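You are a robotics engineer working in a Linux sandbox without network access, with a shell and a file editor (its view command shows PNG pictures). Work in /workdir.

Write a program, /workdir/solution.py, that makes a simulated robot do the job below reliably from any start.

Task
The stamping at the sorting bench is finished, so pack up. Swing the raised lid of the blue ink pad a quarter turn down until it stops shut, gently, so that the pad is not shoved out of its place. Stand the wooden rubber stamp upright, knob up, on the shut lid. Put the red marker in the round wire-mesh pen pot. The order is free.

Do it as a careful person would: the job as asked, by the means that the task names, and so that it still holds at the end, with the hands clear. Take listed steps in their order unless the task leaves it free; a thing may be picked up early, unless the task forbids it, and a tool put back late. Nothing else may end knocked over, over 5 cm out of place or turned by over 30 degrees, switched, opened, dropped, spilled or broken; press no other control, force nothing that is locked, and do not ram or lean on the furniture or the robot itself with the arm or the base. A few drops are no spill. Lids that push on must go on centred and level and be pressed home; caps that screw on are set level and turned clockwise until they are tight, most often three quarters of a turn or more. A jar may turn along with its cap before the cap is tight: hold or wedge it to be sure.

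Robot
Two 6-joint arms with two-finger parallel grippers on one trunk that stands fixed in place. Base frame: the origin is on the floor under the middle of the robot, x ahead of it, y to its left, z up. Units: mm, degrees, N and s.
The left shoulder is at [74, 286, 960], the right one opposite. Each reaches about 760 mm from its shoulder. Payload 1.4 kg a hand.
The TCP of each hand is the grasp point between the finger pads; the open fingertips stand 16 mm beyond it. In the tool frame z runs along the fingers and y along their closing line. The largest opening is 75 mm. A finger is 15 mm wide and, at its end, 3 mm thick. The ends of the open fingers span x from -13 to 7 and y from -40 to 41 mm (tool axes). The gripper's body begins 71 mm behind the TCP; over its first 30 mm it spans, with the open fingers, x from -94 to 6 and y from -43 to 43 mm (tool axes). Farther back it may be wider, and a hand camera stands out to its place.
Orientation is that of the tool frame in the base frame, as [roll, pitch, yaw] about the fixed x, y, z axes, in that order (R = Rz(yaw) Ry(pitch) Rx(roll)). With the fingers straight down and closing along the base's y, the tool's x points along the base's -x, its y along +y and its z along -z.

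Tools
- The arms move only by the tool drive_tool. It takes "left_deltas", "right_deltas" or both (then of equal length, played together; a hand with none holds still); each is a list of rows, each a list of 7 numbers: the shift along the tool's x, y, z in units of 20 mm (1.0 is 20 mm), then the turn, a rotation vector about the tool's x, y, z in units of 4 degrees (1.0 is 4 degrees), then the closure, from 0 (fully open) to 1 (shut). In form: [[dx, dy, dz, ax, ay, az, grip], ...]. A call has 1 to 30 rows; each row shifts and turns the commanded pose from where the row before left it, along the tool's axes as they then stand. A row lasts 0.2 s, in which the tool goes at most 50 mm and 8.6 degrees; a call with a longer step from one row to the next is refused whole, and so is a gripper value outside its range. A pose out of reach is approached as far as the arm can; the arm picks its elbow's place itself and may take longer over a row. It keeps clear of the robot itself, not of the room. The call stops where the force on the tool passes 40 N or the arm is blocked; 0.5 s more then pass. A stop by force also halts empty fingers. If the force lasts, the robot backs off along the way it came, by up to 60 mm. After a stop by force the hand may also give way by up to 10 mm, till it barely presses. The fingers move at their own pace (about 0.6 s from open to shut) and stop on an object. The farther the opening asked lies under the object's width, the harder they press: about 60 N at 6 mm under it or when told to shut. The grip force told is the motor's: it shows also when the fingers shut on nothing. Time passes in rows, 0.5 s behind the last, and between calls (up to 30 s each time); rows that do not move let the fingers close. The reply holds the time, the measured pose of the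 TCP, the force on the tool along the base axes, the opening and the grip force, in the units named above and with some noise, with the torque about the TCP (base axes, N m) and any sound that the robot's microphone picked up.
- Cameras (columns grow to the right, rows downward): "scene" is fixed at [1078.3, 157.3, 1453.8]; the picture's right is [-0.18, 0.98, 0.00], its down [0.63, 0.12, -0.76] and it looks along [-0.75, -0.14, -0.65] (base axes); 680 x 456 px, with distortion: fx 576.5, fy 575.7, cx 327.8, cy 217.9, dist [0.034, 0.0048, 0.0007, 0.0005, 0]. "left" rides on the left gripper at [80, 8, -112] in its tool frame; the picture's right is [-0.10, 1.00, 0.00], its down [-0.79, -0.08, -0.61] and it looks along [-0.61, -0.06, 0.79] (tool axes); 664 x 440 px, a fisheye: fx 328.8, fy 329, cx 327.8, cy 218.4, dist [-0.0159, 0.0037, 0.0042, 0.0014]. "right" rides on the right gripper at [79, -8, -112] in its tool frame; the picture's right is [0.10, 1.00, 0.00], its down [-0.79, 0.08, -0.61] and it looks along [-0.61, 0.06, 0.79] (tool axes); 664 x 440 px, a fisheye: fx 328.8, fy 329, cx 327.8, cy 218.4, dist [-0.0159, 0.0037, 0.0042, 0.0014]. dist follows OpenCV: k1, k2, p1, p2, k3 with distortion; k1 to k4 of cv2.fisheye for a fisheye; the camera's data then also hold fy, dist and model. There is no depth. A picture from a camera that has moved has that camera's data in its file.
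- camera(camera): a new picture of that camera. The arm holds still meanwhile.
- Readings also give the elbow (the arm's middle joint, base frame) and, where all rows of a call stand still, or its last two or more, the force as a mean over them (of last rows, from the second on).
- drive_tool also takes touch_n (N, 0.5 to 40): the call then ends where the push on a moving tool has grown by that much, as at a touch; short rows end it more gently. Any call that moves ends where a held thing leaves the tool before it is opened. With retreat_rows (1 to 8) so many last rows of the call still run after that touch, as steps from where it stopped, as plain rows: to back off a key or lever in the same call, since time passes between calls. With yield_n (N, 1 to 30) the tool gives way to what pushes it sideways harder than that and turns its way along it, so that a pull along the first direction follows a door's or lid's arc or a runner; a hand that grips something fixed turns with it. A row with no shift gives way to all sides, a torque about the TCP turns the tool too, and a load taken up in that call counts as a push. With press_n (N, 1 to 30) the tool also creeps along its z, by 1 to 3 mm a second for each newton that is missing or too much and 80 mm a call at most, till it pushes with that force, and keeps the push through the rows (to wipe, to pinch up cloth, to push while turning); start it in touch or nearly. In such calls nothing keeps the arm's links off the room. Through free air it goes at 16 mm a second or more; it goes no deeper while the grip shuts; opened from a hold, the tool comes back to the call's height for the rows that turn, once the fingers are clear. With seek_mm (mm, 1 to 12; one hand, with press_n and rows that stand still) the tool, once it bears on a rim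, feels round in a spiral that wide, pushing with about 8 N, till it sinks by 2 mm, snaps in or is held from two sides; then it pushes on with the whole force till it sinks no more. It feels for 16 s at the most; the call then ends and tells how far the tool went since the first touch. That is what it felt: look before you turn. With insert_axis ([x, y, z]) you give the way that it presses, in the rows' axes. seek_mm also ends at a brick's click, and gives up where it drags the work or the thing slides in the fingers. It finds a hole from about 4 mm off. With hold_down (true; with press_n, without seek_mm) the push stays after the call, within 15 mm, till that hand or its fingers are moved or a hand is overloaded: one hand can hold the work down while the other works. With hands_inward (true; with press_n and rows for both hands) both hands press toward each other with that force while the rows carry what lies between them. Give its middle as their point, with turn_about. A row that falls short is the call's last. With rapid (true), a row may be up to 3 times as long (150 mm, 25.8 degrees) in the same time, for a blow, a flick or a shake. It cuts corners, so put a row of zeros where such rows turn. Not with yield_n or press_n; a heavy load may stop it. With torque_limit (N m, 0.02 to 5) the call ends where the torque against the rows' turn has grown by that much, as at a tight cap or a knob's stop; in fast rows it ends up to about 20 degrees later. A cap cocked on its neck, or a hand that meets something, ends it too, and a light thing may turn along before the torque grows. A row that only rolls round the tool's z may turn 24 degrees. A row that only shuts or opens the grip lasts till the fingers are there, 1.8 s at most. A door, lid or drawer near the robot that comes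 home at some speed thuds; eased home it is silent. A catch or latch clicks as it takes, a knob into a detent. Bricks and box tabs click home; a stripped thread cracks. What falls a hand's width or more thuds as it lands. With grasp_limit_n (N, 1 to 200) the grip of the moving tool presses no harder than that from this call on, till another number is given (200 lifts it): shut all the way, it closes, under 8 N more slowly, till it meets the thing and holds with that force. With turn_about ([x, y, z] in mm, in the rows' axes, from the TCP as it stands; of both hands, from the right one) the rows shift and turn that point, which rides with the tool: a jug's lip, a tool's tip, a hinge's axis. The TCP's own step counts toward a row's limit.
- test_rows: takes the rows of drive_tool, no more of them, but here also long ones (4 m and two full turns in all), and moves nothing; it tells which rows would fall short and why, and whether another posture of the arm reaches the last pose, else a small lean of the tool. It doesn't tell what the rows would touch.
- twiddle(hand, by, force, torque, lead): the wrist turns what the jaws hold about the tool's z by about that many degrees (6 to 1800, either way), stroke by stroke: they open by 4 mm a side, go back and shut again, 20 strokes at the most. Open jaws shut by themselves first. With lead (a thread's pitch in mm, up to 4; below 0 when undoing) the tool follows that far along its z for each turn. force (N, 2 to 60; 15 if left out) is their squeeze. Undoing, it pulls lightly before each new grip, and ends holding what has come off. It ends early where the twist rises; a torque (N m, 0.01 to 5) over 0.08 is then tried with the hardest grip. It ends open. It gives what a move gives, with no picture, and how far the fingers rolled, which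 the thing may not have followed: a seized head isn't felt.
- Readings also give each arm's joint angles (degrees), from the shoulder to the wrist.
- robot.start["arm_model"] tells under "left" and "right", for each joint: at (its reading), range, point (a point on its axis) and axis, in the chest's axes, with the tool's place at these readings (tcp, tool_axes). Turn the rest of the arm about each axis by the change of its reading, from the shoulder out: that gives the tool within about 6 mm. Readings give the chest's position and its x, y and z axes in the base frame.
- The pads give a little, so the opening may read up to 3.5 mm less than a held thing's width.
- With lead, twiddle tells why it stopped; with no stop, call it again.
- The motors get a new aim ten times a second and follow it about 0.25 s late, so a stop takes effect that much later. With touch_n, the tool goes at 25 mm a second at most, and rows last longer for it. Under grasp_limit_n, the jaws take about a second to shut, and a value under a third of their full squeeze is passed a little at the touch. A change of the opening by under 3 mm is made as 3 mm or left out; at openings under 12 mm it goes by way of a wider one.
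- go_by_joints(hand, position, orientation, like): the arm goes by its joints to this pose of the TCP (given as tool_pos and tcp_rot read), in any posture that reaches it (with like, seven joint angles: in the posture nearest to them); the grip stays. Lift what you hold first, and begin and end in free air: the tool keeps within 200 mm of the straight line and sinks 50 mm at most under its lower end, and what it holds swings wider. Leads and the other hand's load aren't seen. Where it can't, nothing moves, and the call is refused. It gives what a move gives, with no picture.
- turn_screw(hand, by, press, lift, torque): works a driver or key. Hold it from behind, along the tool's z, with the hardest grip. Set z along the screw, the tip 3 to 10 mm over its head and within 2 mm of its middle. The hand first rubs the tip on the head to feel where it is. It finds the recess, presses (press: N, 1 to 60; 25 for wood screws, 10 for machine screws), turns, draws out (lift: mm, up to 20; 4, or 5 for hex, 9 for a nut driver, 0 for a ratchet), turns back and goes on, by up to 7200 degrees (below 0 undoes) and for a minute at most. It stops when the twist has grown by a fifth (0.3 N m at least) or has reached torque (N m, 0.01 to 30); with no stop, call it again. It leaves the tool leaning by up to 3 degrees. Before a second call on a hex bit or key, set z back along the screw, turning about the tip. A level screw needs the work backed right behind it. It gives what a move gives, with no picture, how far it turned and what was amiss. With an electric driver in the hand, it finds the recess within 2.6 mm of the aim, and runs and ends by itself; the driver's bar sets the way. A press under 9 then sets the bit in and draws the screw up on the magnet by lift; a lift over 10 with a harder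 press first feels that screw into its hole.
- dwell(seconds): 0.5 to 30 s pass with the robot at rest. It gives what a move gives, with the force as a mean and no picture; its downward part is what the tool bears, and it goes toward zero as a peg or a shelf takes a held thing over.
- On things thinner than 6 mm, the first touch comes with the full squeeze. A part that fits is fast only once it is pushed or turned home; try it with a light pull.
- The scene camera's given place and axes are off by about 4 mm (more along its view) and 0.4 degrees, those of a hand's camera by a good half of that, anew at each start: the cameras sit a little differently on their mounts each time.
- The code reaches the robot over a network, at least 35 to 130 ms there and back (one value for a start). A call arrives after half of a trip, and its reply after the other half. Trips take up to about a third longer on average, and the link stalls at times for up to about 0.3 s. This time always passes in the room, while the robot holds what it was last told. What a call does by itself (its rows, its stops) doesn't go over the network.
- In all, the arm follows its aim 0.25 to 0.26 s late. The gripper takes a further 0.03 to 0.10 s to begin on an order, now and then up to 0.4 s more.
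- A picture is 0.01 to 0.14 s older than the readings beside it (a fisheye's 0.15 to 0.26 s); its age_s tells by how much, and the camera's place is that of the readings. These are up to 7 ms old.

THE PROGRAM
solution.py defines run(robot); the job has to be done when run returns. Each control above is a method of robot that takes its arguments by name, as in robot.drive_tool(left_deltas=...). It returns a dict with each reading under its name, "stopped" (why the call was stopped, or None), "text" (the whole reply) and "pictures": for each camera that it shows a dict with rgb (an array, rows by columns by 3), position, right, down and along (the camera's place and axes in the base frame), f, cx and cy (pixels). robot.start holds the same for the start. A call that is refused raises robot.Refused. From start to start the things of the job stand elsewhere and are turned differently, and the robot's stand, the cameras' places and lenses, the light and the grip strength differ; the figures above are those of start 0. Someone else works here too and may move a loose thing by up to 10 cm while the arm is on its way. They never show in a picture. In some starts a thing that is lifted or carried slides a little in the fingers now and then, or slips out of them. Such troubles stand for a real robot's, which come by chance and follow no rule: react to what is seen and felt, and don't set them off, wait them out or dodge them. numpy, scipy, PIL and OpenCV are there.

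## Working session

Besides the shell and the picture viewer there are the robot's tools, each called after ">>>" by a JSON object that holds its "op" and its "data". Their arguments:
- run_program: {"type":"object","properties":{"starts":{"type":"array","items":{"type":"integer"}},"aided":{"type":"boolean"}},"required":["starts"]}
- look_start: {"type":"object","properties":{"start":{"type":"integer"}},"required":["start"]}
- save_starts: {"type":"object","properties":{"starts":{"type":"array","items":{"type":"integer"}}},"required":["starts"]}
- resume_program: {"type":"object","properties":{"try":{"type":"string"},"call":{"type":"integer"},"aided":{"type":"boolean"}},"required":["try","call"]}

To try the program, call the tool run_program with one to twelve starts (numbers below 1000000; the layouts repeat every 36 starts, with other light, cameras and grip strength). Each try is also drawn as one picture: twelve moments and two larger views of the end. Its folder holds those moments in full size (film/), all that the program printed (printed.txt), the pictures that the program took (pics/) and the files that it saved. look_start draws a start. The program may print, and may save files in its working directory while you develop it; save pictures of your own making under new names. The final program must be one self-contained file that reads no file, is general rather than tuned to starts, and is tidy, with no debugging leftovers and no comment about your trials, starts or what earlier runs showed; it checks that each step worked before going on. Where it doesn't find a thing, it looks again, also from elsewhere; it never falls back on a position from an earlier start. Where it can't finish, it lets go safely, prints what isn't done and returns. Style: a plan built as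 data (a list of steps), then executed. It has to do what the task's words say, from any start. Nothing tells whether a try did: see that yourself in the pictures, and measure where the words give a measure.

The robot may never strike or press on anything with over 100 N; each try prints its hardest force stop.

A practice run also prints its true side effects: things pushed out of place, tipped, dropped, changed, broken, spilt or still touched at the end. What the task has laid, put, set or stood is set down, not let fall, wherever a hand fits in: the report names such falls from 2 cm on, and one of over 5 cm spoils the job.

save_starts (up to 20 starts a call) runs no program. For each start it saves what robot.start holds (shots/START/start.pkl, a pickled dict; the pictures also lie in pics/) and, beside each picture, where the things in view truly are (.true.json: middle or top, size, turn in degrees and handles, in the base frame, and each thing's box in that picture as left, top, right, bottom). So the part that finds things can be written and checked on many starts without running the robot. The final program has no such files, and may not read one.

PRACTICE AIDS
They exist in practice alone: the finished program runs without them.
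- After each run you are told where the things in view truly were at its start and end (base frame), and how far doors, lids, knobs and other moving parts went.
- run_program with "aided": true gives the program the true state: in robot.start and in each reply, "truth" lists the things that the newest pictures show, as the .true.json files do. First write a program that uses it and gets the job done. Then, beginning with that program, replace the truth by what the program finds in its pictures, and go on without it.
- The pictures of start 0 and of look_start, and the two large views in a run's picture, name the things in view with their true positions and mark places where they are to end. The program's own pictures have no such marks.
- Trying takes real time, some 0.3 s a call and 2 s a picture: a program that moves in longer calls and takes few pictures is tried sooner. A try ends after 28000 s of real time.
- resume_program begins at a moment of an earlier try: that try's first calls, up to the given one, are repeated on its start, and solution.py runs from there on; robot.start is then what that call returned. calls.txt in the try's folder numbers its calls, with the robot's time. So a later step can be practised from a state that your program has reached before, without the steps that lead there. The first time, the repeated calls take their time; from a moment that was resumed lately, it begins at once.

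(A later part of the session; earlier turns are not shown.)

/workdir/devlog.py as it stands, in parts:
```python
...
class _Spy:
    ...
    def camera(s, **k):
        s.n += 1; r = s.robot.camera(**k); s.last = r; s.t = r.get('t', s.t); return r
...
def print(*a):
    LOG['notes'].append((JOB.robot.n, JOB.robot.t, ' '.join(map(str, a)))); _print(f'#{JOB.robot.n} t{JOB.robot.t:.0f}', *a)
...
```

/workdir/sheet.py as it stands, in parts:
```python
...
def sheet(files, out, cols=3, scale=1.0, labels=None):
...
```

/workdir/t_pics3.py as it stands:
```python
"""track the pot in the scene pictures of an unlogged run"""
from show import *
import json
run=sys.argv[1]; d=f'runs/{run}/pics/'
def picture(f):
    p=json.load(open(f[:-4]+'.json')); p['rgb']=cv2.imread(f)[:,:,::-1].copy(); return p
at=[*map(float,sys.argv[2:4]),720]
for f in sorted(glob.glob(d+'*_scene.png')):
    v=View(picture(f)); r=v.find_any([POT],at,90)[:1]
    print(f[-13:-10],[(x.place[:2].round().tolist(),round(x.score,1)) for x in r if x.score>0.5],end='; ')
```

View /workdir/runs/107_start158/film.png

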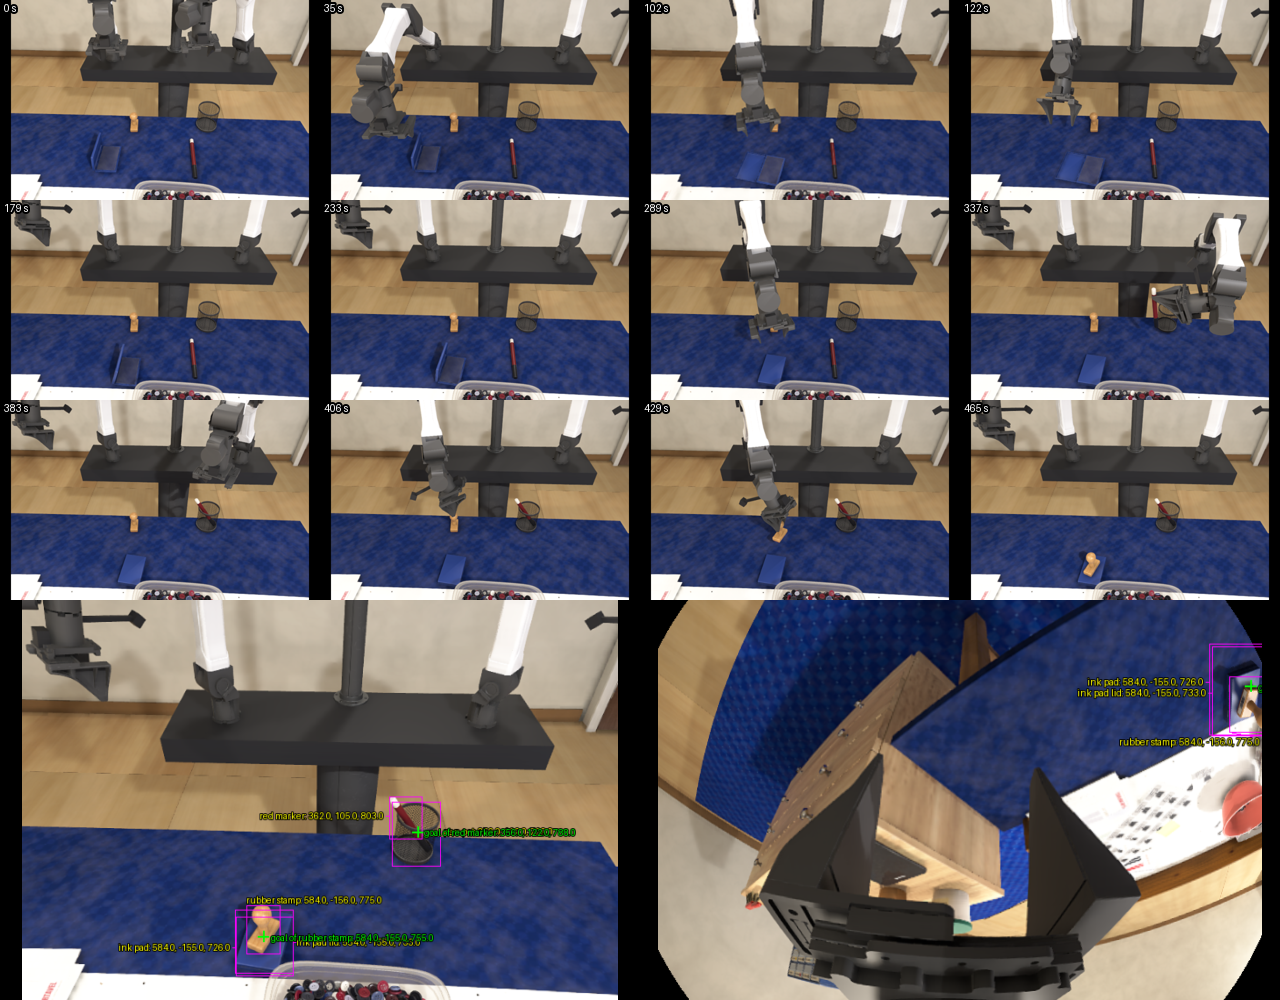

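View /workdir/runs/107_start150/film.png

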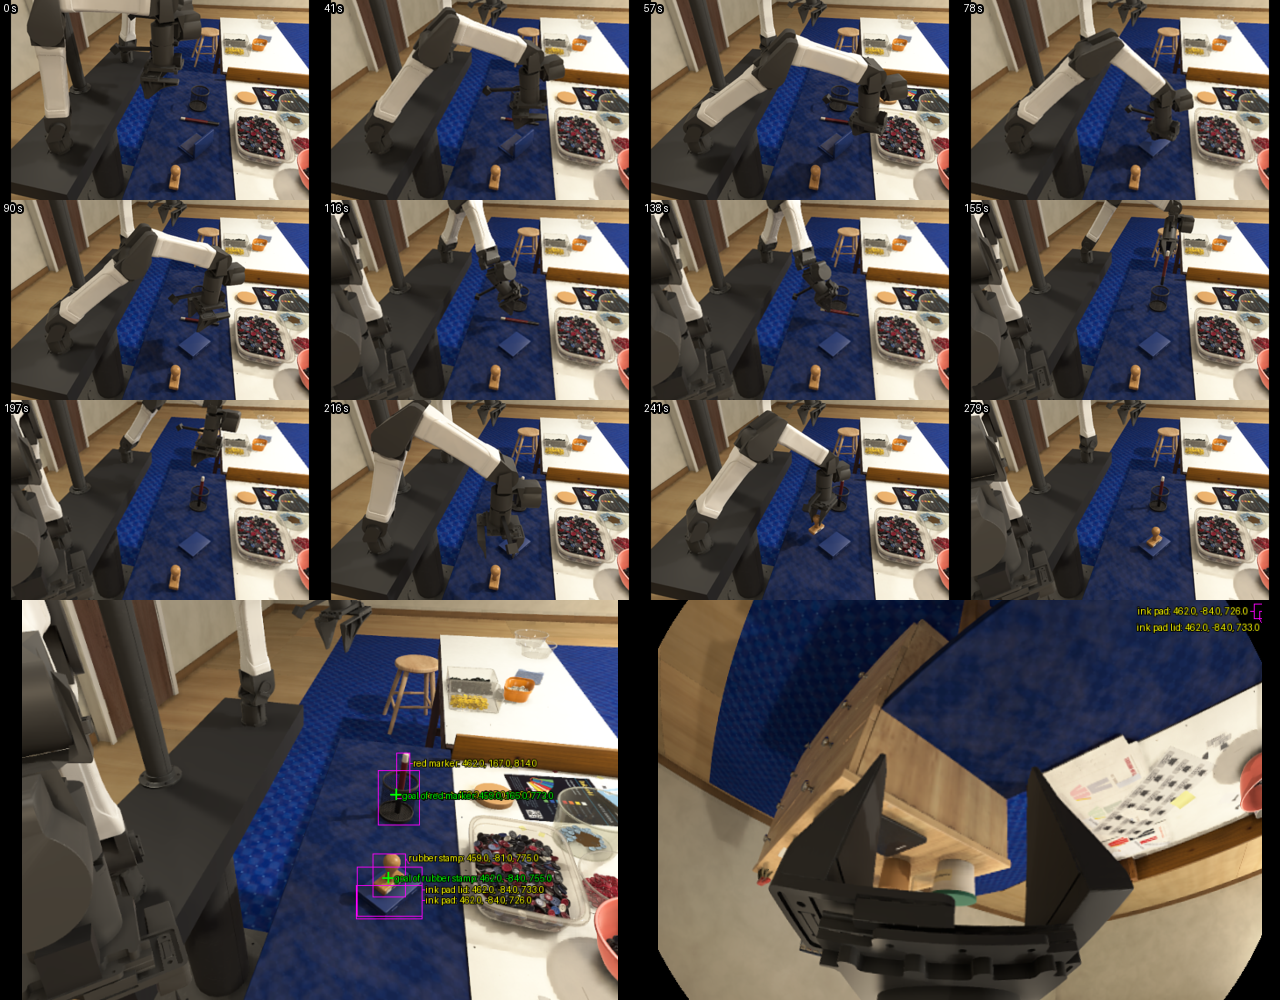

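>>> {"op": "run_program", "data": {"starts": [160,161,162,163,164,165,166,167,168,169,170,171]}}

```text
start 160: the program ran to its end; ended at 677 s after 305 calls; force stops 0; side effects: ink pad was pushed out of place; picture: runs/108_start160/film.png
truly, at the start (base frame, mm): ink pad lid middle [546.0, -148.0, 764.0], turned to 85.0 degrees (shut 0.0, open 180.0); rubber stamp middle [427.0, -262.0, 759.0], turned 146.0 degrees; ink pad middle [572.0, -119.0, 726.0], turned 138.0 degrees; red marker middle [565.0, 55.0, 727.0], turned -90.0 degrees; pen pot middle [448.0, 184.0, 769.0], turned -180.0 degrees
truly, at the end (base frame, mm): ink pad lid middle [619.0, -149.0, 733.0], turned to -0.0 degrees (shut 0.0, open 180.0); rubber stamp middle [621.0, -148.0, 775.0], turned 147.0 degrees; ink pad middle [619.0, -149.0, 726.0], turned 135.0 degrees; red marker middle [443.0, 183.0, 803.0], turned -18.0 degrees; pen pot middle [444.0, 202.0, 769.0], turned 175.0 degrees
truly, parts that move: ink pad lid turns from 0 (shut) to 180 (open) degrees: 85 at the start, -0 to 180 on the way, -0 at the end
setback: the ink pad is not where it was
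setback: the lid is not seen to be shut
setback: there is no free way to take hold of the lid
setback: the lid is not seen to be shut
setback: the left arm stopped short: stopped in row 27 (left hand): the arm was blocked (forearm on something outside); the commanded pose is now the measured one
setback: the ink pad is not as it was thought to be
setback: the lid is not shut
setback: the stamp is not standing on the lid
setback: the lid is not shut
setback: the stamp is not standing on the lid
setback: the lid is not shut
setback: the stamp is not standing on the lid
setback: there is no free way to take hold of the lid
setback: there is no free way to take hold of the lid
All done.

start 161: the program ran to its end; ended at 269 s after 159 calls; force stops 0; side effects: none; picture: runs/108_start161/film.png
truly, at the start (base frame, mm): ink pad lid middle [438.0, -139.0, 764.0], turned to 85.0 degrees (shut 0.0, open 180.0); rubber stamp middle [366.0, -25.0, 759.0], turned 109.0 degrees; ink pad middle [475.0, -128.0, 726.0], turned 107.0 degrees; red marker middle [515.0, 105.0, 727.0], turned -90.0 degrees; pen pot middle [559.0, 280.0, 769.0], turned -1.0 degrees; marker cap middle [582.0, 105.0, 727.0], turned -90.0 degrees
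truly, at the end (base frame, mm): ink pad lid middle [474.0, -129.0, 733.0], turned to -0.0 degrees (shut 0.0, open 180.0); rubber stamp middle [478.0, -132.0, 775.0], turned 106.0 degrees; ink pad middle [474.0, -129.0, 726.0], turned 107.0 degrees; red marker middle [560.0, 298.0, 803.0], turned 107.0 degrees; pen pot middle [559.0, 280.0, 769.0], turned -1.0 degrees
truly, parts that move: ink pad lid turns from 0 (shut) to 180 (open) degrees: 85 at the start, -0 to 85 on the way, -0 at the end
All done.

start 162: the program ran to its end; ended at 264 s after 147 calls; force stops 0; side effects: none; picture: runs/108_start162/film.png
truly, at the start (base frame, mm): ink pad lid middle [468.0, -172.0, 764.0], turned to 85.0 degrees (shut 0.0, open 180.0); rubber stamp middle [332.0, -325.0, 759.0], turned -75.0 degrees; ink pad middle [429.0, -174.0, 726.0], turned -87.0 degrees; red marker middle [465.0, 5.0, 727.0], turned -90.0 degrees; pen pot middle [350.0, 139.0, 769.0], turned -155.0 degrees
truly, at the end (base frame, mm): ink pad lid middle [429.0, -174.0, 733.0], turned to -0.0 degrees (shut 0.0, open 180.0); rubber stamp middle [427.0, -175.0, 775.0], turned -87.0 degrees; ink pad middle [429.0, -174.0, 726.0], turned -87.0 degrees; red marker middle [358.0, 163.0, 811.0], turned -31.0 degrees; pen pot middle [350.0, 139.0, 769.0], turned -155.0 degrees
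truly, parts that move: ink pad lid turns from 0 (shut) to 180 (open) degrees: 85 at the start, -0 to 85 on the way, -0 at the end
All done.

start 163: the program ran to its end; ended at 276 s after 160 calls; force stops 0; side effects: none; picture: runs/108_start163/film.png
truly, at the start (base frame, mm): ink pad lid middle [500.0, -94.0, 764.0], turned to 85.0 degrees (shut 0.0, open 180.0); rubber stamp middle [351.0, -317.0, 759.0], turned 153.0 degrees; ink pad middle [500.0, -133.0, 726.0], turned 0.0 degrees; red marker middle [515.0, 55.0, 727.0], turned -90.0 degrees; pen pot middle [347.0, 146.0, 769.0], turned 17.0 degrees; marker cap middle [581.0, 55.0, 727.0], turned -90.0 degrees
truly, at the end (base frame, mm): ink pad lid middle [500.0, -133.0, 733.0], turned to -0.0 degrees (shut 0.0, open 180.0); rubber stamp middle [500.0, -130.0, 775.0], turned 165.0 degrees; ink pad middle [500.0, -133.0, 726.0], turned 0.0 degrees; red marker middle [360.0, 147.0, 814.0], turned -80.0 degrees; pen pot middle [347.0, 146.0, 769.0], turned 17.0 degrees
truly, parts that move: ink pad lid turns from 0 (shut) to 180 (open) degrees: 85 at the start, -0 to 85 on the way, -0 at the end
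All done.

start 164: the program ran to its end; ended at 257 s after 156 calls; force stops 0; side effects: none; picture: runs/108_start164/film.png
truly, at the start (base frame, mm): ink pad lid middle [297.0, -400.0, 764.0], turned to 85.0 degrees (shut 0.0, open 180.0); rubber stamp middle [166.0, -522.0, 759.0], turned 46.0 degrees; ink pad middle [277.0, -433.0, 726.0], turned -32.0 degrees; red marker middle [403.0, -325.0, 727.0], turned -135.0 degrees; pen pot middle [453.0, -42.0, 769.0], turned -102.0 degrees; marker cap middle [450.0, -372.0, 727.0], turned -135.0 degrees; oblong clear tub middle [523.0, -536.0, 754.0], turned -137.0 degrees
truly, at the end (base frame, mm): ink pad lid middle [276.0, -434.0, 733.0], turned to -0.0 degrees (shut 0.0, open 180.0); rubber stamp middle [277.0, -438.0, 775.0], turned 143.0 degrees; ink pad middle [276.0, -434.0, 726.0], turned -32.0 degrees; red marker middle [440.0, -29.0, 802.0], turned 75.0 degrees; pen pot middle [453.0, -41.0, 769.0], turned -102.0 degrees; oblong transfer offcut middle [335.0, -727.0, 725.0], its own corners [[342.0, -698.0, 724.0], [307.0, -736.0, 724.0], [327.0, -755.0, 724.0], [363.0, -717.0, 724.0]], 100% lying open; cut-out transfer middle [363.0, -731.0, 725.0], its own corners [[361.0, -695.0, 724.0], [327.0, -730.0, 726.0], [376.0, -753.0, 724.0], [385.0, -744.0, 724.0]], 100% lying open; oblong clear tub middle [523.0, -536.0, 754.0], turned -137.0 degrees; pointed transfer offcut middle [337.0, -776.0, 724.0], its own corners [[333.0, -758.0, 724.0], [333.0, -758.0, 724.0], [335.0, -792.0, 724.0], [352.0, -779.0, 724.0]], 100% lying open
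truly, parts that move: ink pad lid turns from 0 (shut) to 180 (open) degrees: 85 at the start, -0 to 85 on the way, -0 at the end; large catalogue cover turns from 0 (shut) to 178 (open) degrees: -0 at the start, -0 to -0 on the way, -0 at the end
All done.

start 165: the program ran to its end; ended at 270 s after 157 calls; force stops 0; side effects: none; picture: runs/108_start165/film.png
truly, at the start (base frame, mm): ink pad lid middle [560.0, -74.0, 764.0], turned to 85.0 degrees (shut 0.0, open 180.0); rubber stamp middle [536.0, -239.0, 759.0], turned -96.0 degrees; ink pad middle [584.0, -43.0, 726.0], turned 142.0 degrees; red marker middle [565.0, 55.0, 727.0], turned -90.0 degrees; pen pot middle [476.0, 330.0, 769.0], turned -85.0 degrees; marker cap middle [631.0, 55.0, 727.0], turned -90.0 degrees
truly, at the end (base frame, mm): ink pad lid middle [495.0, -73.0, 733.0], turned to -0.0 degrees (shut 0.0, open 180.0); rubber stamp middle [494.0, -78.0, 775.0], turned -37.0 degrees; ink pad middle [495.0, -73.0, 726.0], turned 141.0 degrees; red marker middle [468.0, 314.0, 802.0], turned 82.0 degrees; pen pot middle [476.0, 330.0, 769.0], turned -84.0 degrees; marker cap middle [481.0, 348.0, 746.0], turned 82.0 degrees
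truly, parts that move: ink pad lid turns from 0 (shut) to 180 (open) degrees: 85 at the start, -0 to 85 on the way, -0 at the end; large catalogue cover turns from 0 (shut) to 178 (open) degrees: -0 at the start, -0 to -0 on the way, -0 at the end
All done.

start 166: the program ran to its end; ended at 270 s after 152 calls; force stops 0; side effects: none; picture: runs/108_start166/film.png
truly, at the start (base frame, mm): ink pad lid middle [560.0, -45.0, 764.0], turned to 85.0 degrees (shut 0.0, open 180.0); rubber stamp middle [377.0, -84.0, 759.0], turned 128.0 degrees; ink pad middle [537.0, -14.0, 726.0], turned -143.0 degrees; red marker middle [515.0, 105.0, 727.0], turned -90.0 degrees; pen pot middle [496.0, 242.0, 769.0], turned 57.0 degrees; marker cap middle [582.0, 105.0, 727.0], turned -90.0 degrees
truly, at the end (base frame, mm): ink pad lid middle [537.0, -14.0, 733.0], turned to -0.0 degrees (shut 0.0, open 180.0); rubber stamp middle [536.0, -5.0, 775.0], turned 52.0 degrees; ink pad middle [537.0, -14.0, 726.0], turned -143.0 degrees; red marker middle [507.0, 257.0, 802.0], turned 74.0 degrees; pen pot middle [496.0, 242.0, 769.0], turned 57.0 degrees
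truly, parts that move: ink pad lid turns from 0 (shut) to 180 (open) degrees: 85 at the start, -0 to 85 on the way, -0 at the end
All done.

start 167: the program ran to its end; ended at 313 s after 159 calls; force stops 0; side effects: none; picture: runs/108_start167/film.png
truly, at the start (base frame, mm): ink pad lid middle [567.0, -233.0, 764.0], turned to 85.0 degrees (shut 0.0, open 180.0); rubber stamp middle [388.0, -290.0, 759.0], turned 69.0 degrees; ink pad middle [528.0, -233.0, 726.0], turned -90.0 degrees; red marker middle [565.0, 5.0, 727.0], turned -90.0 degrees; pen pot middle [422.0, 99.0, 769.0], turned 52.0 degrees
truly, at the end (base frame, mm): ink pad lid middle [528.0, -233.0, 733.0], turned to -0.0 degrees (shut 0.0, open 180.0); rubber stamp middle [534.0, -233.0, 775.0], turned 88.0 degrees; ink pad middle [528.0, -233.0, 726.0], turned -90.0 degrees; red marker middle [439.0, 107.0, 803.0], turned 120.0 degrees; pen pot middle [422.0, 99.0, 769.0], turned 52.0 degrees
truly, parts that move: ink pad lid turns from 0 (shut) to 180 (open) degrees: 85 at the start, -0 to 85 on the way, -0 at the end
All done.

start 168: the program ran to its end; ended at 275 s after 163 calls; force stops 0; side effects: none; picture: runs/108_start168/film.png
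truly, at the start (base frame, mm): ink pad lid middle [565.0, -71.0, 764.0], turned to 85.0 degrees (shut 0.0, open 180.0); rubber stamp middle [440.0, -207.0, 759.0], turned -170.0 degrees; ink pad middle [562.0, -110.0, 726.0], turned -5.0 degrees; red marker middle [615.0, 55.0, 727.0], turned -90.0 degrees; pen pot middle [470.0, 274.0, 769.0], turned -116.0 degrees
truly, at the end (base frame, mm): ink pad lid middle [562.0, -110.0, 733.0], turned to -0.0 degrees (shut 0.0, open 180.0); rubber stamp middle [561.0, -112.0, 775.0], turned 160.0 degrees; ink pad middle [562.0, -110.0, 726.0], turned -5.0 degrees; red marker middle [454.0, 264.0, 803.0], turned 17.0 degrees; pen pot middle [470.0, 274.0, 769.0], turned -116.0 degrees; marker cap middle [478.0, 290.0, 747.0], turned 17.0 degrees
truly, parts that move: ink pad lid turns from 0 (shut) to 180 (open) degrees: 85 at the start, -0 to 85 on the way, -0 at the end
All done.

start 169: the program ran to its end; ended at 262 s after 145 calls; force stops 0; side effects: none; picture: runs/108_start169/film.png
truly, at the start (base frame, mm): ink pad lid middle [552.0, -213.0, 764.0], turned to 85.0 degrees (shut 0.0, open 180.0); rubber stamp middle [306.0, -258.0, 759.0], turned -93.0 degrees; ink pad middle [530.0, -181.0, 726.0], turned -145.0 degrees; red marker middle [465.0, 105.0, 727.0], turned -90.0 degrees; pen pot middle [490.0, 282.0, 769.0], turned 84.0 degrees; marker cap middle [532.0, 105.0, 727.0], turned -90.0 degrees
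truly, at the end (base frame, mm): ink pad lid middle [530.0, -181.0, 733.0], turned to -0.0 degrees (shut 0.0, open 180.0); rubber stamp middle [536.0, -176.0, 775.0], turned -146.0 degrees; ink pad middle [530.0, -181.0, 726.0], turned -145.0 degrees; red marker middle [501.0, 296.0, 802.0], turned 110.0 degrees; pen pot middle [490.0, 282.0, 769.0], turned 84.0 degrees; marker cap middle [482.0, 266.0, 746.0], turned 110.0 degrees
truly, parts that move: ink pad lid turns from 0 (shut) to 180 (open) degrees: 85 at the start, -0 to 85 on the way, -0 at the end; large catalogue cover turns from 0 (shut) to 178 (open) degrees: -0 at the start, -0 to -0 on the way, -0 at the end
All done.

start 170: the program ran to its end; ended at 271 s after 152 calls; force stops 0; side effects: none; picture: runs/108_start170/film.png
truly, at the start (base frame, mm): ink pad lid middle [483.0, -85.0, 764.0], turned to 85.0 degrees (shut 0.0, open 180.0); rubber stamp middle [341.0, -180.0, 759.0], turned -147.0 degrees; ink pad middle [477.0, -46.0, 726.0], turned -171.0 degrees; red marker middle [515.0, 55.0, 727.0], turned -90.0 degrees; pen pot middle [343.0, 68.0, 769.0], turned -8.0 degrees; marker cap middle [581.0, 55.0, 727.0], turned -90.0 degrees
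truly, at the end (base frame, mm): ink pad lid middle [477.0, -46.0, 733.0], turned to -0.0 degrees (shut 0.0, open 180.0); rubber stamp middle [481.0, -45.0, 775.0], turned -157.0 degrees; ink pad middle [477.0, -46.0, 726.0], turned -171.0 degrees; red marker middle [332.0, 54.0, 802.0], turned -55.0 degrees; pen pot middle [343.0, 68.0, 769.0], turned -8.0 degrees
truly, parts that move: ink pad lid turns from 0 (shut) to 180 (open) degrees: 85 at the start, -0 to 85 on the way, -0 at the end
All done.

start 171: the program ran to its end; ended at 270 s after 151 calls; force stops 0; side effects: none; picture: runs/108_start171/film.png
truly, at the start (base frame, mm): ink pad lid middle [511.0, -76.0, 764.0], turned to 85.0 degrees (shut 0.0, open 180.0); rubber stamp middle [348.0, -175.0, 759.0], turned -170.0 degrees; ink pad middle [540.0, -102.0, 726.0], turned 48.0 degrees; red marker middle [515.0, 5.0, 727.0], turned -90.0 degrees; pen pot middle [464.0, 115.0, 769.0], turned -61.0 degrees; marker cap middle [581.0, 5.0, 727.0], turned -90.0 degrees
truly, at the end (base frame, mm): ink pad lid middle [540.0, -102.0, 733.0], turned to -0.0 degrees (shut 0.0, open 180.0); rubber stamp middle [543.0, -104.0, 775.0], turned -132.0 degrees; ink pad middle [540.0, -102.0, 726.0], turned 48.0 degrees; red marker middle [465.0, 117.0, 814.0], turned -58.0 degrees; pen pot middle [464.0, 115.0, 769.0], turned -61.0 degrees
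truly, parts that move: ink pad lid turns from 0 (shut) to 180 (open) degrees: 85 at the start, -0 to 85 on the way, -0 at the end
All done.
```

View /workdir/runs/108_start160/film.png

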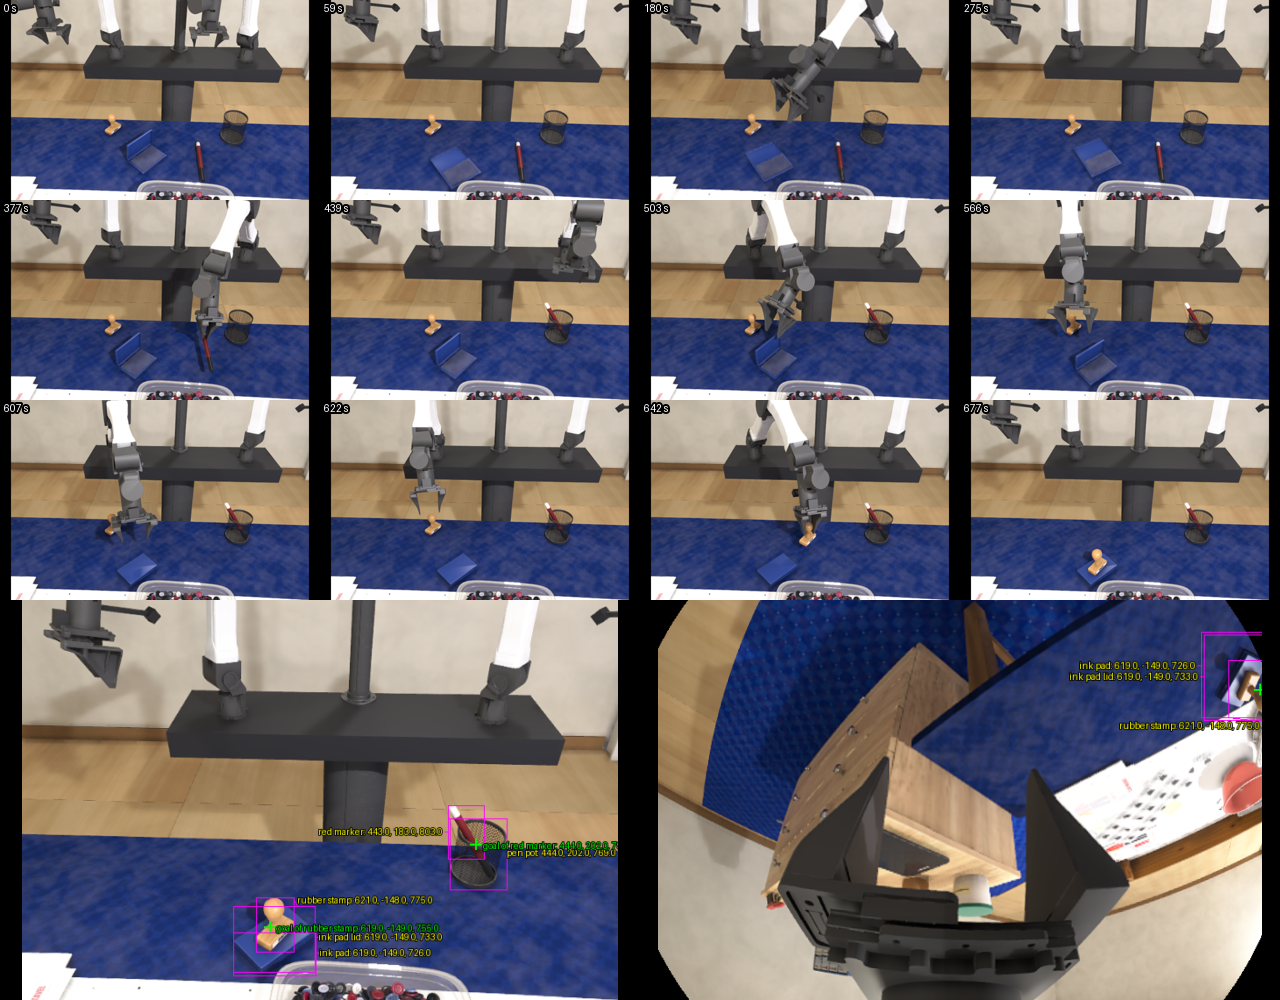

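```bash
cd /workdir; cat t_pics2.py; awk '{printf "%s:%s:%s ", $1,$2,substr($4,1,1)}' runs/108_start160/calls.txt; ls runs/108_start160/pics | grep png | tr '\n' ' '; cat runs/108_start160/printed.txt
```

```text
"""track the pad in the scene pictures of an unlogged run"""
from show import *
import json
run=sys.argv[1]; d=f'runs/{run}/pics/'
def picture(f):
    p=json.load(open(f[:-4]+'.json')); p['rgb']=cv2.imread(f)[:,:,::-1].copy(); return p
at=[*map(float,sys.argv[2:4]),720]
shapes=[OPEN_PAD,SHUT_PAD]+([FLAT_PAD] if 'FLAT_PAD' in globals() else [])
for f in sorted(glob.glob(d+'*_scene.png')):
    v=View(picture(f)); r=v.find_any(shapes,at,90)[:1]
    print(f[-13:-10],[(x.shape.lid_angle,x.place[:2].round().tolist(),round(heading_of(x.pose.axes[:,0])),round(x.score,1)) for x in r if x.score>0.7],end='; ')
1:6.1:d 2:6.2:c 3:20.9:d 4:21.0:c 5:22.2:c 6:32.5:d 7:32.6:c 8:34.0:c 9:38.5:d 10:39.7:d 11:39.8:c 12:41.3:c 13:45.5:d 14:45.7:c 15:47.1:c 16:54.3:d 17:59.0:d 18:59.1:c 19:83.2:d 20:83.3:c 21:84.7:c 22:89.2:c 23:96.2:d 24:96.3:c 25:120.1:d 26:120.2:c 27:121.5:c 28:130.2:d 29:132.1:d 30:132.2:c 31:133.3:c 32:136.9:d 33:137.0:c 34:138.3:c 35:141.9:d 36:142.9:d 37:143.7:d 38:144.6:d 39:145.4:d 40:146.2:d 41:147.0:d 42:148.4:d 43:149.4:d 44:152.8:d 45:155.3:d 46:156.9:d 47:158.5:d 48:159.3:d 49:161.0:d 50:164.2:d 51:171.0:d 52:171.2:c 53:180.4:d 54:180.5:c 55:181.8:c 56:186.8:c 57:192.1:d 58:192.2:c 59:193.6:c 60:197.2:c 61:205.2:d 62:205.3:c 63:226.6:d 64:226.7:c 65:227.9:c 66:235.9:d 67:237.7:d 68:237.8:c 69:238.9:c 70:242.2:d 71:242.3:c 72:243.5:c 73:246.9:d 74:247.7:d 75:248.5:d 76:249.3:d 77:250.2:d 78:251.0:d 79:251.8:d 80:252.8:d 81:253.7:d 82:258.5:d 83:260.5:d 84:261.5:d 85:262.7:d 86:263.6:d 87:265.2:d 88:268.4:d 89:275.1:d 90:275.2:c 91:284.3:d 92:284.4:c 93:285.6:c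 94:291.3:d 95:293.0:d 96:293.1:c 97:294.3:c 98:297.6:d 99:298.4:d 100:298.5:c 101:299.6:c 102:302.9:d 103:303.8:d 104:304.6:d 105:305.4:d 106:306.2:d 107:307.0:d 108:307.8:d 109:308.7:d 110:309.5:d 111:310.7:d 112:311.8:d 113:316.7:d 114:322.8:d 115:324.0:d 116:324.8:d 117:326.4:d 118:328.6:d 119:328.7:c 120:337.5:d 121:337.6:c 122:338.8:c 123:342.2:c 124:347.4:d 125:347.4:c 126:349.1:c 127:351.7:d 128:353.3:d 129:353.4:c 130:355.1:c 131:357.2:d 132:358.0:d 133:358.1:c 134:359.8:c 135:361.8:d 136:362.8:d 137:363.6:d 138:364.4:d 139:365.2:d 140:366.1:d 141:367.0:d 142:367.8:d 143:368.6:d 144:369.6:d 145:369.7:c 146:371.5:c 147:375.1:d 148:377.3:d 149:377.4:c 150:386.5:d 151:389.5:d 152:389.6:c 153:391.1:c 154:395.8:d 155:395.9:c 156:397.6:c 157:399.4:d 158:400.4:d 159:401.4:d 160:402.4:d 161:403.4:d 162:404.5:d 163:405.5:d 164:406.5:d 165:407.5:d 166:408.5:d 167:409.6:d 168:410.6:d 169:411.6:d 170:412.6:d 171:413.4:d 172:414.2:d 173:415.1:d 174:415.9:d 175:416.8:d 176:417.6:d 177:418.6:d 178:418.7:c 179:420.4:c 180:422.8:d 181:424.6:d 182:426.6:d 183:428.0:d 184:435.1:d 185:436.1:d 186:436.2:c 187:437.9:c 188:439.0:c 189:440.7:c 190:442.5:c 191:448.6:d 192:448.7:c 193:471.8:d 194:471.9:c 195:484.8:d 196:484.9:c 197:490.8:d 198:490.9:c 199:491.9:c 200:496.6:d 201:498.6:d 202:498.7:c 203:499.7:c 204:503.1:d 205:503.2:c 206:504.2:c 207:509.0:d 208:509.8:d 209:510.6:d 210:511.6:d 211:512.4:d 212:513.2:d 213:517.7:d 214:520.4:d 215:521.4:d 216:523.0:d 217:523.8:d 218:525.5:d 219:527.3:d 220:532.4:d 221:532.5:c 222:540.2:d 223:540.3:c 224:541.2:c 225:550.7:d 226:550.8:c 227:556.8:d 228:556.9:c 229:557.9:c 230:565.4:d 231:565.5:c 232:566.4:c 233:571.2:d 234:572.3:d 235:572.4:c 236:573.5:c 237:578.1:d 238:578.9:d 239:579.7:d 240:580.5:d 241:580.6:c 242:581.6:c 243:587.0:d 244:587.1:c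 245:589.4:d 246:589.5:c 247:592.0:d 248:592.0:c 249:595.9:d 250:596.9:d 251:597.7:d 252:598.5:d 253:599.4:d 254:600.2:d 255:601.2:d 256:603.0:d 257:603.1:c 258:606.9:d 259:607.0:c 260:608.1:c 261:612.3:c 262:616.5:d 263:616.6:c 264:617.7:c 265:619.8:d 266:621.7:d 267:621.8:c 268:622.7:c 269:624.7:d 270:624.8:c 271:625.9:c 272:627.8:d 273:628.9:d 274:629.0:c 275:630.1:c 276:633.3:d 277:635.5:d 278:635.6:c 279:641.6:d 280:641.7:c 281:642.6:c 282:647.9:d 283:648.0:c 284:648.7:c 285:650.6:d 286:651.4:d 287:652.4:d 288:653.4:d 289:654.2:d 290:655.0:d 291:655.9:d 292:656.7:d 293:657.6:d 294:658.4:d 295:659.2:d 296:660.2:d 297:660.3:c 298:661.0:c 299:663.7:d 300:665.5:d 301:667.5:d 302:668.9:d 303:670.5:d 304:670.6:c 305:677.4:d 000_left.png 000_right.png 000_scene.png 003_scene.png 006_scene.png 007_right.png 010_scene.png 011_right.png 015_scene.png 016_right.png 019_scene.png 020_right.png 024_scene.png 027_scene.png 028_right.png 029_scene.png 032_scene.png 035_scene.png 036_left.png 040_scene.png 041_left.png 043_scene.png 044_left.png 066_scene.png 069_scene.png 070_left.png 071_scene.png 073_scene.png 074_left.png 075_scene.png 077_scene.png 080_scene.png 081_left.png 084_scene.png 085_left.png 087_scene.png 088_left.png 108_scene.png 110_scene.png 111_left.png 114_scene.png 115_left.png 118_scene.png 119_left.png 138_scene.png 140_scene.png 141_left.png 142_scene.png 144_scene.png 145_left.png 148_scene.png 149_left.png 152_scene.png 153_left.png 164_scene.png 165_left.png 168_scene.png 171_scene.png 172_left.png 174_scene.png 175_left.png 198_scene.png 199_left.png 206_scene.png 207_left.png 208_scene.png 209_scene.png 210_scene.png 212_scene.png 214_left.png 217_scene.png 219_scene.png 220_right.png 223_scene.png 224_right.png 226_scene.png 227_right.png 243_scene.png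 245_scene.png 246_left.png 248_scene.png 250_scene.png 251_right.png 253_scene.png 254_right.png 257_scene.png 258_right.png 263_scene.png 264_right.png 266_right.png 268_right.png 270_right.png 279_scene.png 281_scene.png 282_right.png 283_scene.png 285_scene.png 286_right.png 289_scene.png 290_right.png 292_scene.png 293_right.png 296_scene.png 297_right.png 300_scene.png 302_scene.png 303_right.png 305_scene.png 306_right.png 319_scene.png 320_right.png 326_right.png setback: the ink pad is not where it was
setback: the lid is not seen to be shut
setback: there is no free way to take hold of the lid
setback: the lid is not seen to be shut
setback: the left arm stopped short: stopped in row 27 (left hand): the arm was blocked (forearm on something outside); the commanded pose is now the measured one
setback: the ink pad is not as it was thought to be
setback: the lid is not shut
setback: the stamp is not standing on the lid
setback: the lid is not shut
setback: the stamp is not standing on the lid
setback: the lid is not shut
setback: the stamp is not standing on the lid
setback: there is no free way to take hold of the lid
setback: there is no free way to take hold of the lid
All done.
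```

```bash
cd /workdir; export OMP_NUM_THREADS=1 OPENBLAS_NUM_THREADS=1; python t_pics2.py 108_start160 600 -130; python - <<'E'
from show import *
d='runs/108_start160/pics/'
fs='003_scene 006_scene 010_scene 015_scene 019_scene 024_scene 007_right 011_right 016_right 020_right'.split()
ims=[cv2.imread(d+f+'.png') for f in fs]
ims=[cv2.resize(i[130:456,100:586],(664,440)) if 'scene' in f else i for i,f in zip(ims,fs)]
sheet([np.clip(i*1.2,0,255).astype(np.uint8) for i in ims],'v/s.png',cols=3,scale=0.7,labels=fs)
E
```

```text
000 [(85.0, [567.0, -113.0], 138, 1.8)]; 003 [(85.0, [567.0, -113.0], 138, 1.8)]; 006 [(85.0, [566.0, -112.0], 138, 1.7)]; 010 [(85.0, [567.0, -113.0], 138, 1.7)]; 015 [(85.0, [567.0, -112.0], 138, 1.8)]; 019 [(85.0, [593.0, -120.0], 133, 1.3)]; 024 [(180.0, [628.0, -130.0], 127, 1.4)]; 027 [(180.0, [627.0, -130.0], 127, 1.4)]; 029 [(180.0, [628.0, -130.0], 127, 1.5)]; 032 [(180.0, [628.0, -130.0], 127, 1.4)]; 035 [(180.0, [628.0, -130.0], 127, 1.5)]; 040 [(180.0, [627.0, -130.0], 127, 1.5)]; 043 [(180.0, [627.0, -130.0], 127, 1.5)]; 066 [(180.0, [604.0, -155.0], 125, 1.8)]; 069 [(180.0, [606.0, -154.0], 125, 1.9)]; 071 [(180.0, [605.0, -153.0], 125, 1.9)]; 073 [(180.0, [605.0, -154.0], 125, 1.9)]; 075 [(180.0, [605.0, -154.0], 125, 1.9)]; 077 [(180.0, [604.0, -155.0], 125, 1.8)]; 080 [(180.0, [605.0, -154.0], 125, 1.9)]; 084 [(180.0, [606.0, -154.0], 125, 1.9)]; 087 [(180.0, [604.0, -154.0], 125, 1.9)]; 108 [(180.0, [587.0, -130.0], 123, 1.7)]; 110 [(180.0, [586.0, -130.0], 123, 1.8)]; 114 [(180.0, [587.0, -131.0], 123, 1.8)]; 118 [(180.0, [586.0, -130.0], 123, 1.8)]; 138 [(85.0, [588.0, -143.0], 143, 1.4)]; 140 [(85.0, [589.0, -143.0], 143, 1.4)]; 142 [(85.0, [589.0, -143.0], 143, 1.4)]; 144 [(85.0, [588.0, -143.0], 143, 1.4)]; 148 [(85.0, [587.0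, -144.0], 143, 1.4)]; 152 [(85.0, [588.0, -143.0], 143, 1.4)]; 164 [(85.0, [587.0, -143.0], 143, 1.4)]; 168 [(85.0, [587.0, -144.0], 143, 1.4)]; 171 [(85.0, [587.0, -144.0], 143, 1.4)]; 174 [(85.0, [588.0, -143.0], 143, 1.4)]; 198 [(85.0, [588.0, -143.0], 143, 1.4)]; 206 [(85.0, [588.0, -144.0], 144, 1.4)]; 208 [(85.0, [587.0, -143.0], 143, 1.4)]; 209 [(85.0, [588.0, -143.0], 143, 1.4)]; 210 [(85.0, [587.0, -144.0], 143, 1.4)]; 212 [(85.0, [587.0, -144.0], 143, 1.4)]; 217 [(85.0, [588.0, -143.0], 144, 1.4)]; 219 [(85.0, [589.0, -143.0], 143, 1.4)]; 223 [(85.0, [588.0, -143.0], 143, 1.4)]; 226 [(85.0, [588.0, -143.0], 143, 1.4)]; 243 [(85.0, [611.0, -144.0], 134, 1.6)]; 245 [(85.0, [612.0, -143.0], 134, 1.6)]; 248 [(85.0, [611.0, -144.0], 134, 1.6)]; 250 [(85.0, [611.0, -144.0], 134, 1.6)]; 253 [(85.0, [611.0, -144.0], 134, 1.6)]; 257 [(85.0, [611.0, -144.0], 134, 1.6)]; 263 [(85.0, [611.0, -144.0], 134, 1.6)]; 279 [(0.0, [611.0, -143.0], 134, 1.1)]; 281 [(0.0, [612.0, -144.0], 134, 1.4)]; 283 [(0.0, [612.0, -145.0], 134, 1.4)]; 285 [(0.0, [612.0, -144.0], 134, 1.4)]; 289 [(0.0, [613.0, -144.0], 134, 1.4)]; 292 [(0.0, [613.0, -144.0], 134, 1.5)]; 296 [(0.0, [612.0, -144.0], 134, 1.4)]; 300 [(0.0, [613.0, -145.0], 134, 1.4)]; 302 [(0.0, [613.0, -143.0], 134, 1.3)]; 305 []; 319 []; 
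```

View /workdir/v/s.png

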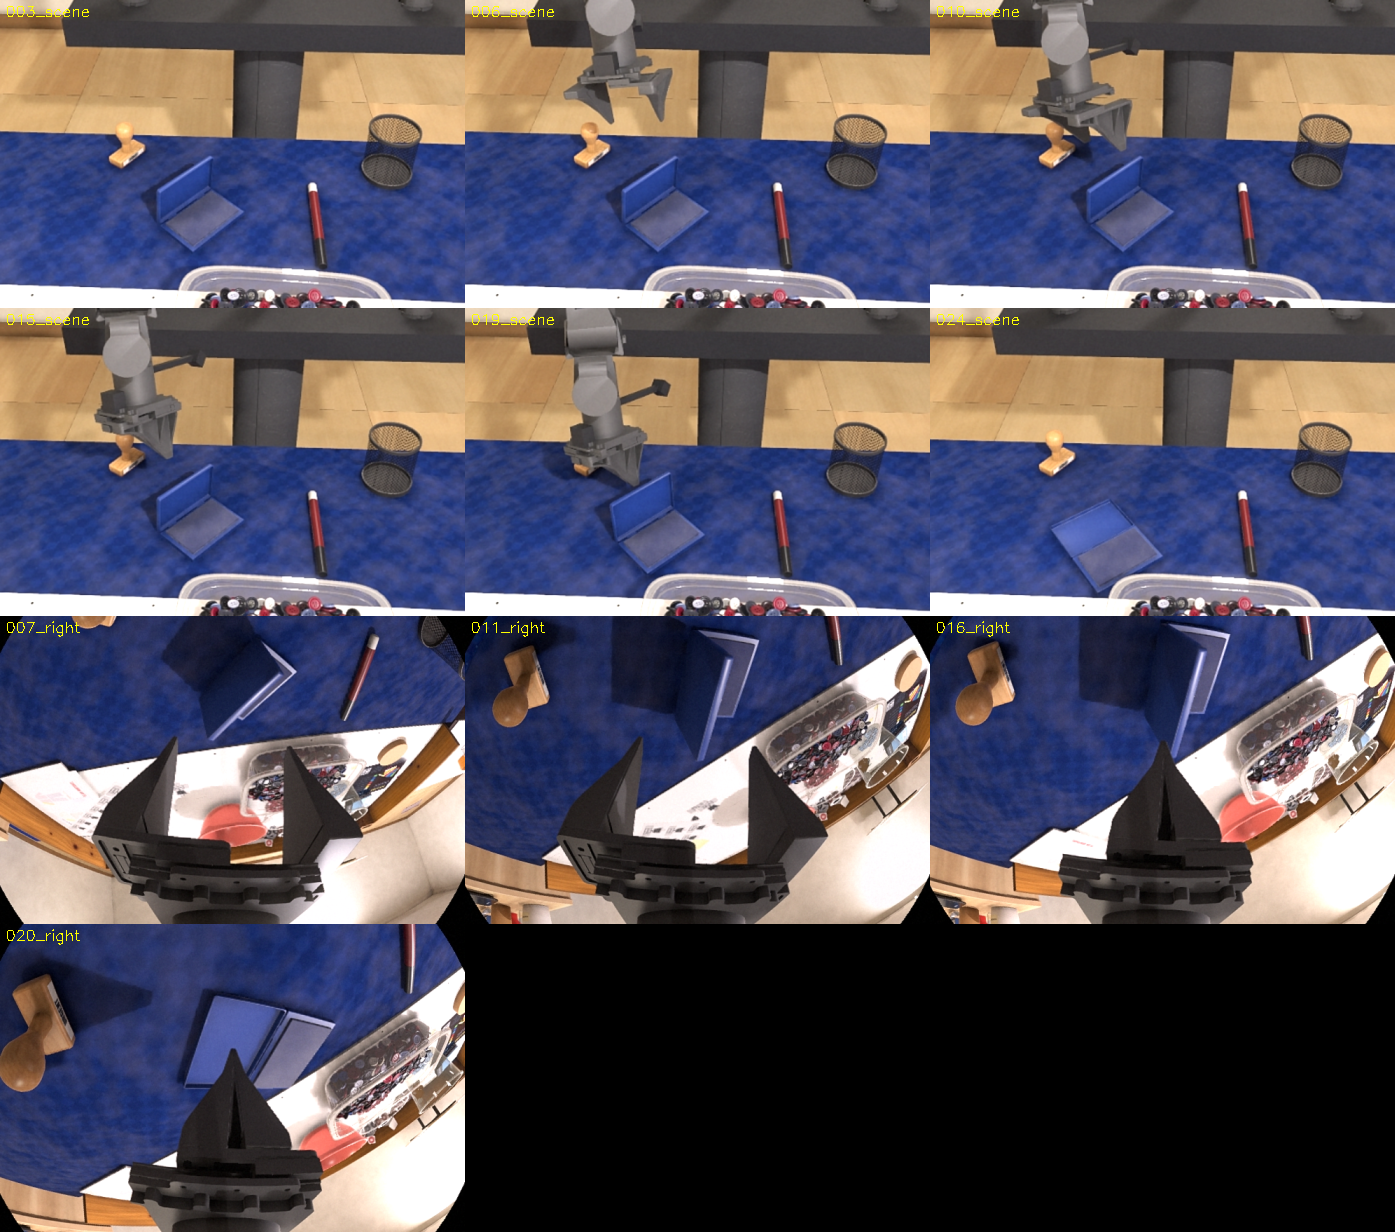

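```bash
cd /workdir; export OMP_NUM_THREADS=1 OPENBLAS_NUM_THREADS=1; cat > solution.py <<'E'
def run(robot):
    r = robot.camera(camera='scene')
    for s in ('left','right'): print(s, r[s+'_tool_pos'], r[s+'_tcp_rot'], r[s+'_joint angles'], r[s+'_elbow'])
E
cat t_pics3.py | tail -5; python t_pics3.py 108_start160 448 184; python - <<'E'
from show import *
d='runs/108_start160/pics/'
fs='043_scene 044_left 087_scene 088_left 118_scene 119_left 138_scene 226_scene 227_right'.split()
ims=[cv2.resize(cv2.imread(d+f+'.png'),(664,440)) for f in fs]
sheet([np.clip(i*1.2,0,255).astype(np.uint8) for i in ims],'v/s.png',cols=3,scale=0.7,labels=fs)
E
```

```text
    p=json.load(open(f[:-4]+'.json')); p['rgb']=cv2.imread(f)[:,:,::-1].copy(); return p
at=[*map(float,sys.argv[2:4]),720]
for f in sorted(glob.glob(d+'*_scene.png')):
    v=View(picture(f)); r=v.find_any([POT],at,90)[:1]
    print(f[-13:-10],[(x.place[:2].round().tolist(),round(x.score,1)) for x in r if x.score>0.5],end='; ')
000 [([447.0, 188.0], 2.0)]; 003 [([446.0, 189.0], 2.0)]; 006 [([447.0, 188.0], 2.0)]; 010 [([448.0, 188.0], 2.0)]; 015 [([446.0, 188.0], 2.0)]; 019 [([447.0, 188.0], 2.0)]; 024 [([446.0, 188.0], 2.1)]; 027 [([447.0, 188.0], 2.0)]; 029 [([446.0, 189.0], 2.0)]; 032 [([447.0, 188.0], 2.1)]; 035 [([446.0, 188.0], 1.9)]; 040 [([445.0, 189.0], 1.9)]; 043 [([448.0, 188.0], 2.0)]; 066 [([446.0, 189.0], 2.1)]; 069 [([446.0, 189.0], 2.1)]; 071 [([446.0, 188.0], 2.0)]; 073 [([445.0, 189.0], 1.9)]; 075 [([445.0, 189.0], 1.9)]; 077 [([446.0, 189.0], 2.0)]; 080 [([445.0, 189.0], 2.1)]; 084 [([446.0, 189.0], 2.0)]; 087 [([445.0, 189.0], 2.1)]; 108 [([446.0, 189.0], 2.1)]; 110 [([447.0, 188.0], 2.0)]; 114 [([446.0, 189.0], 2.1)]; 118 [([445.0, 188.0], 2.0)]; 138 [([443.0, 208.0], 2.0)]; 140 [([442.0, 208.0], 1.9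)]; 142 [([443.0, 207.0], 1.9)]; 144 [([443.0, 207.0], 1.9)]; 148 [([442.0, 207.0], 2.1)]; 152 [([442.0, 208.0], 1.7)]; 164 [([442.0, 208.0], 1.9)]; 168 [([443.0, 208.0], 1.9)]; 171 [([443.0, 207.0], 2.1)]; 174 [([443.0, 207.0], 2.0)]; 198 [([441.0, 207.0], 1.4)]; 206 [([442.0, 207.0], 1.7)]; 208 [([442.0, 206.0], 1.5)]; 209 [([443.0, 206.0], 1.6)]; 210 [([442.0, 207.0], 1.6)]; 212 [([443.0, 207.0], 1.7)]; 217 [([443.0, 207.0], 1.7)]; 219 [([443.0, 207.0], 1.6)]; 223 [([441.0, 208.0], 1.6)]; 226 [([444.0, 207.0], 1.5)]; 243 [([443.0, 207.0], 1.6)]; 245 [([443.0, 207.0], 1.6)]; 248 [([443.0, 207.0], 1.6)]; 250 [([442.0, 207.0], 1.6)]; 253 [([442.0, 207.0], 1.7)]; 257 [([443.0, 207.0], 1.7)]; 263 [([442.0, 207.0], 1.6)]; 279 [([441.0, 207.0], 1.6)]; 281 [([442.0, 208.0], 1.6)]; 283 [([443.0, 207.0], 1.7)]; 285 [([443.0, 207.0], 1.7)]; 289 [([442.0, 207.0], 1.7)]; 292 [([442.0, 206.0], 1.6)]; 296 [([442.0, 207.0], 1.6)]; 300 [([443.0, 207.0], 1.7)]; 302 [([443.0, 207.0], 1.7)]; 305 [([443.0, 207.0], 1.7)]; 319 [([443.0, 207.0], 1.6)]; 
```

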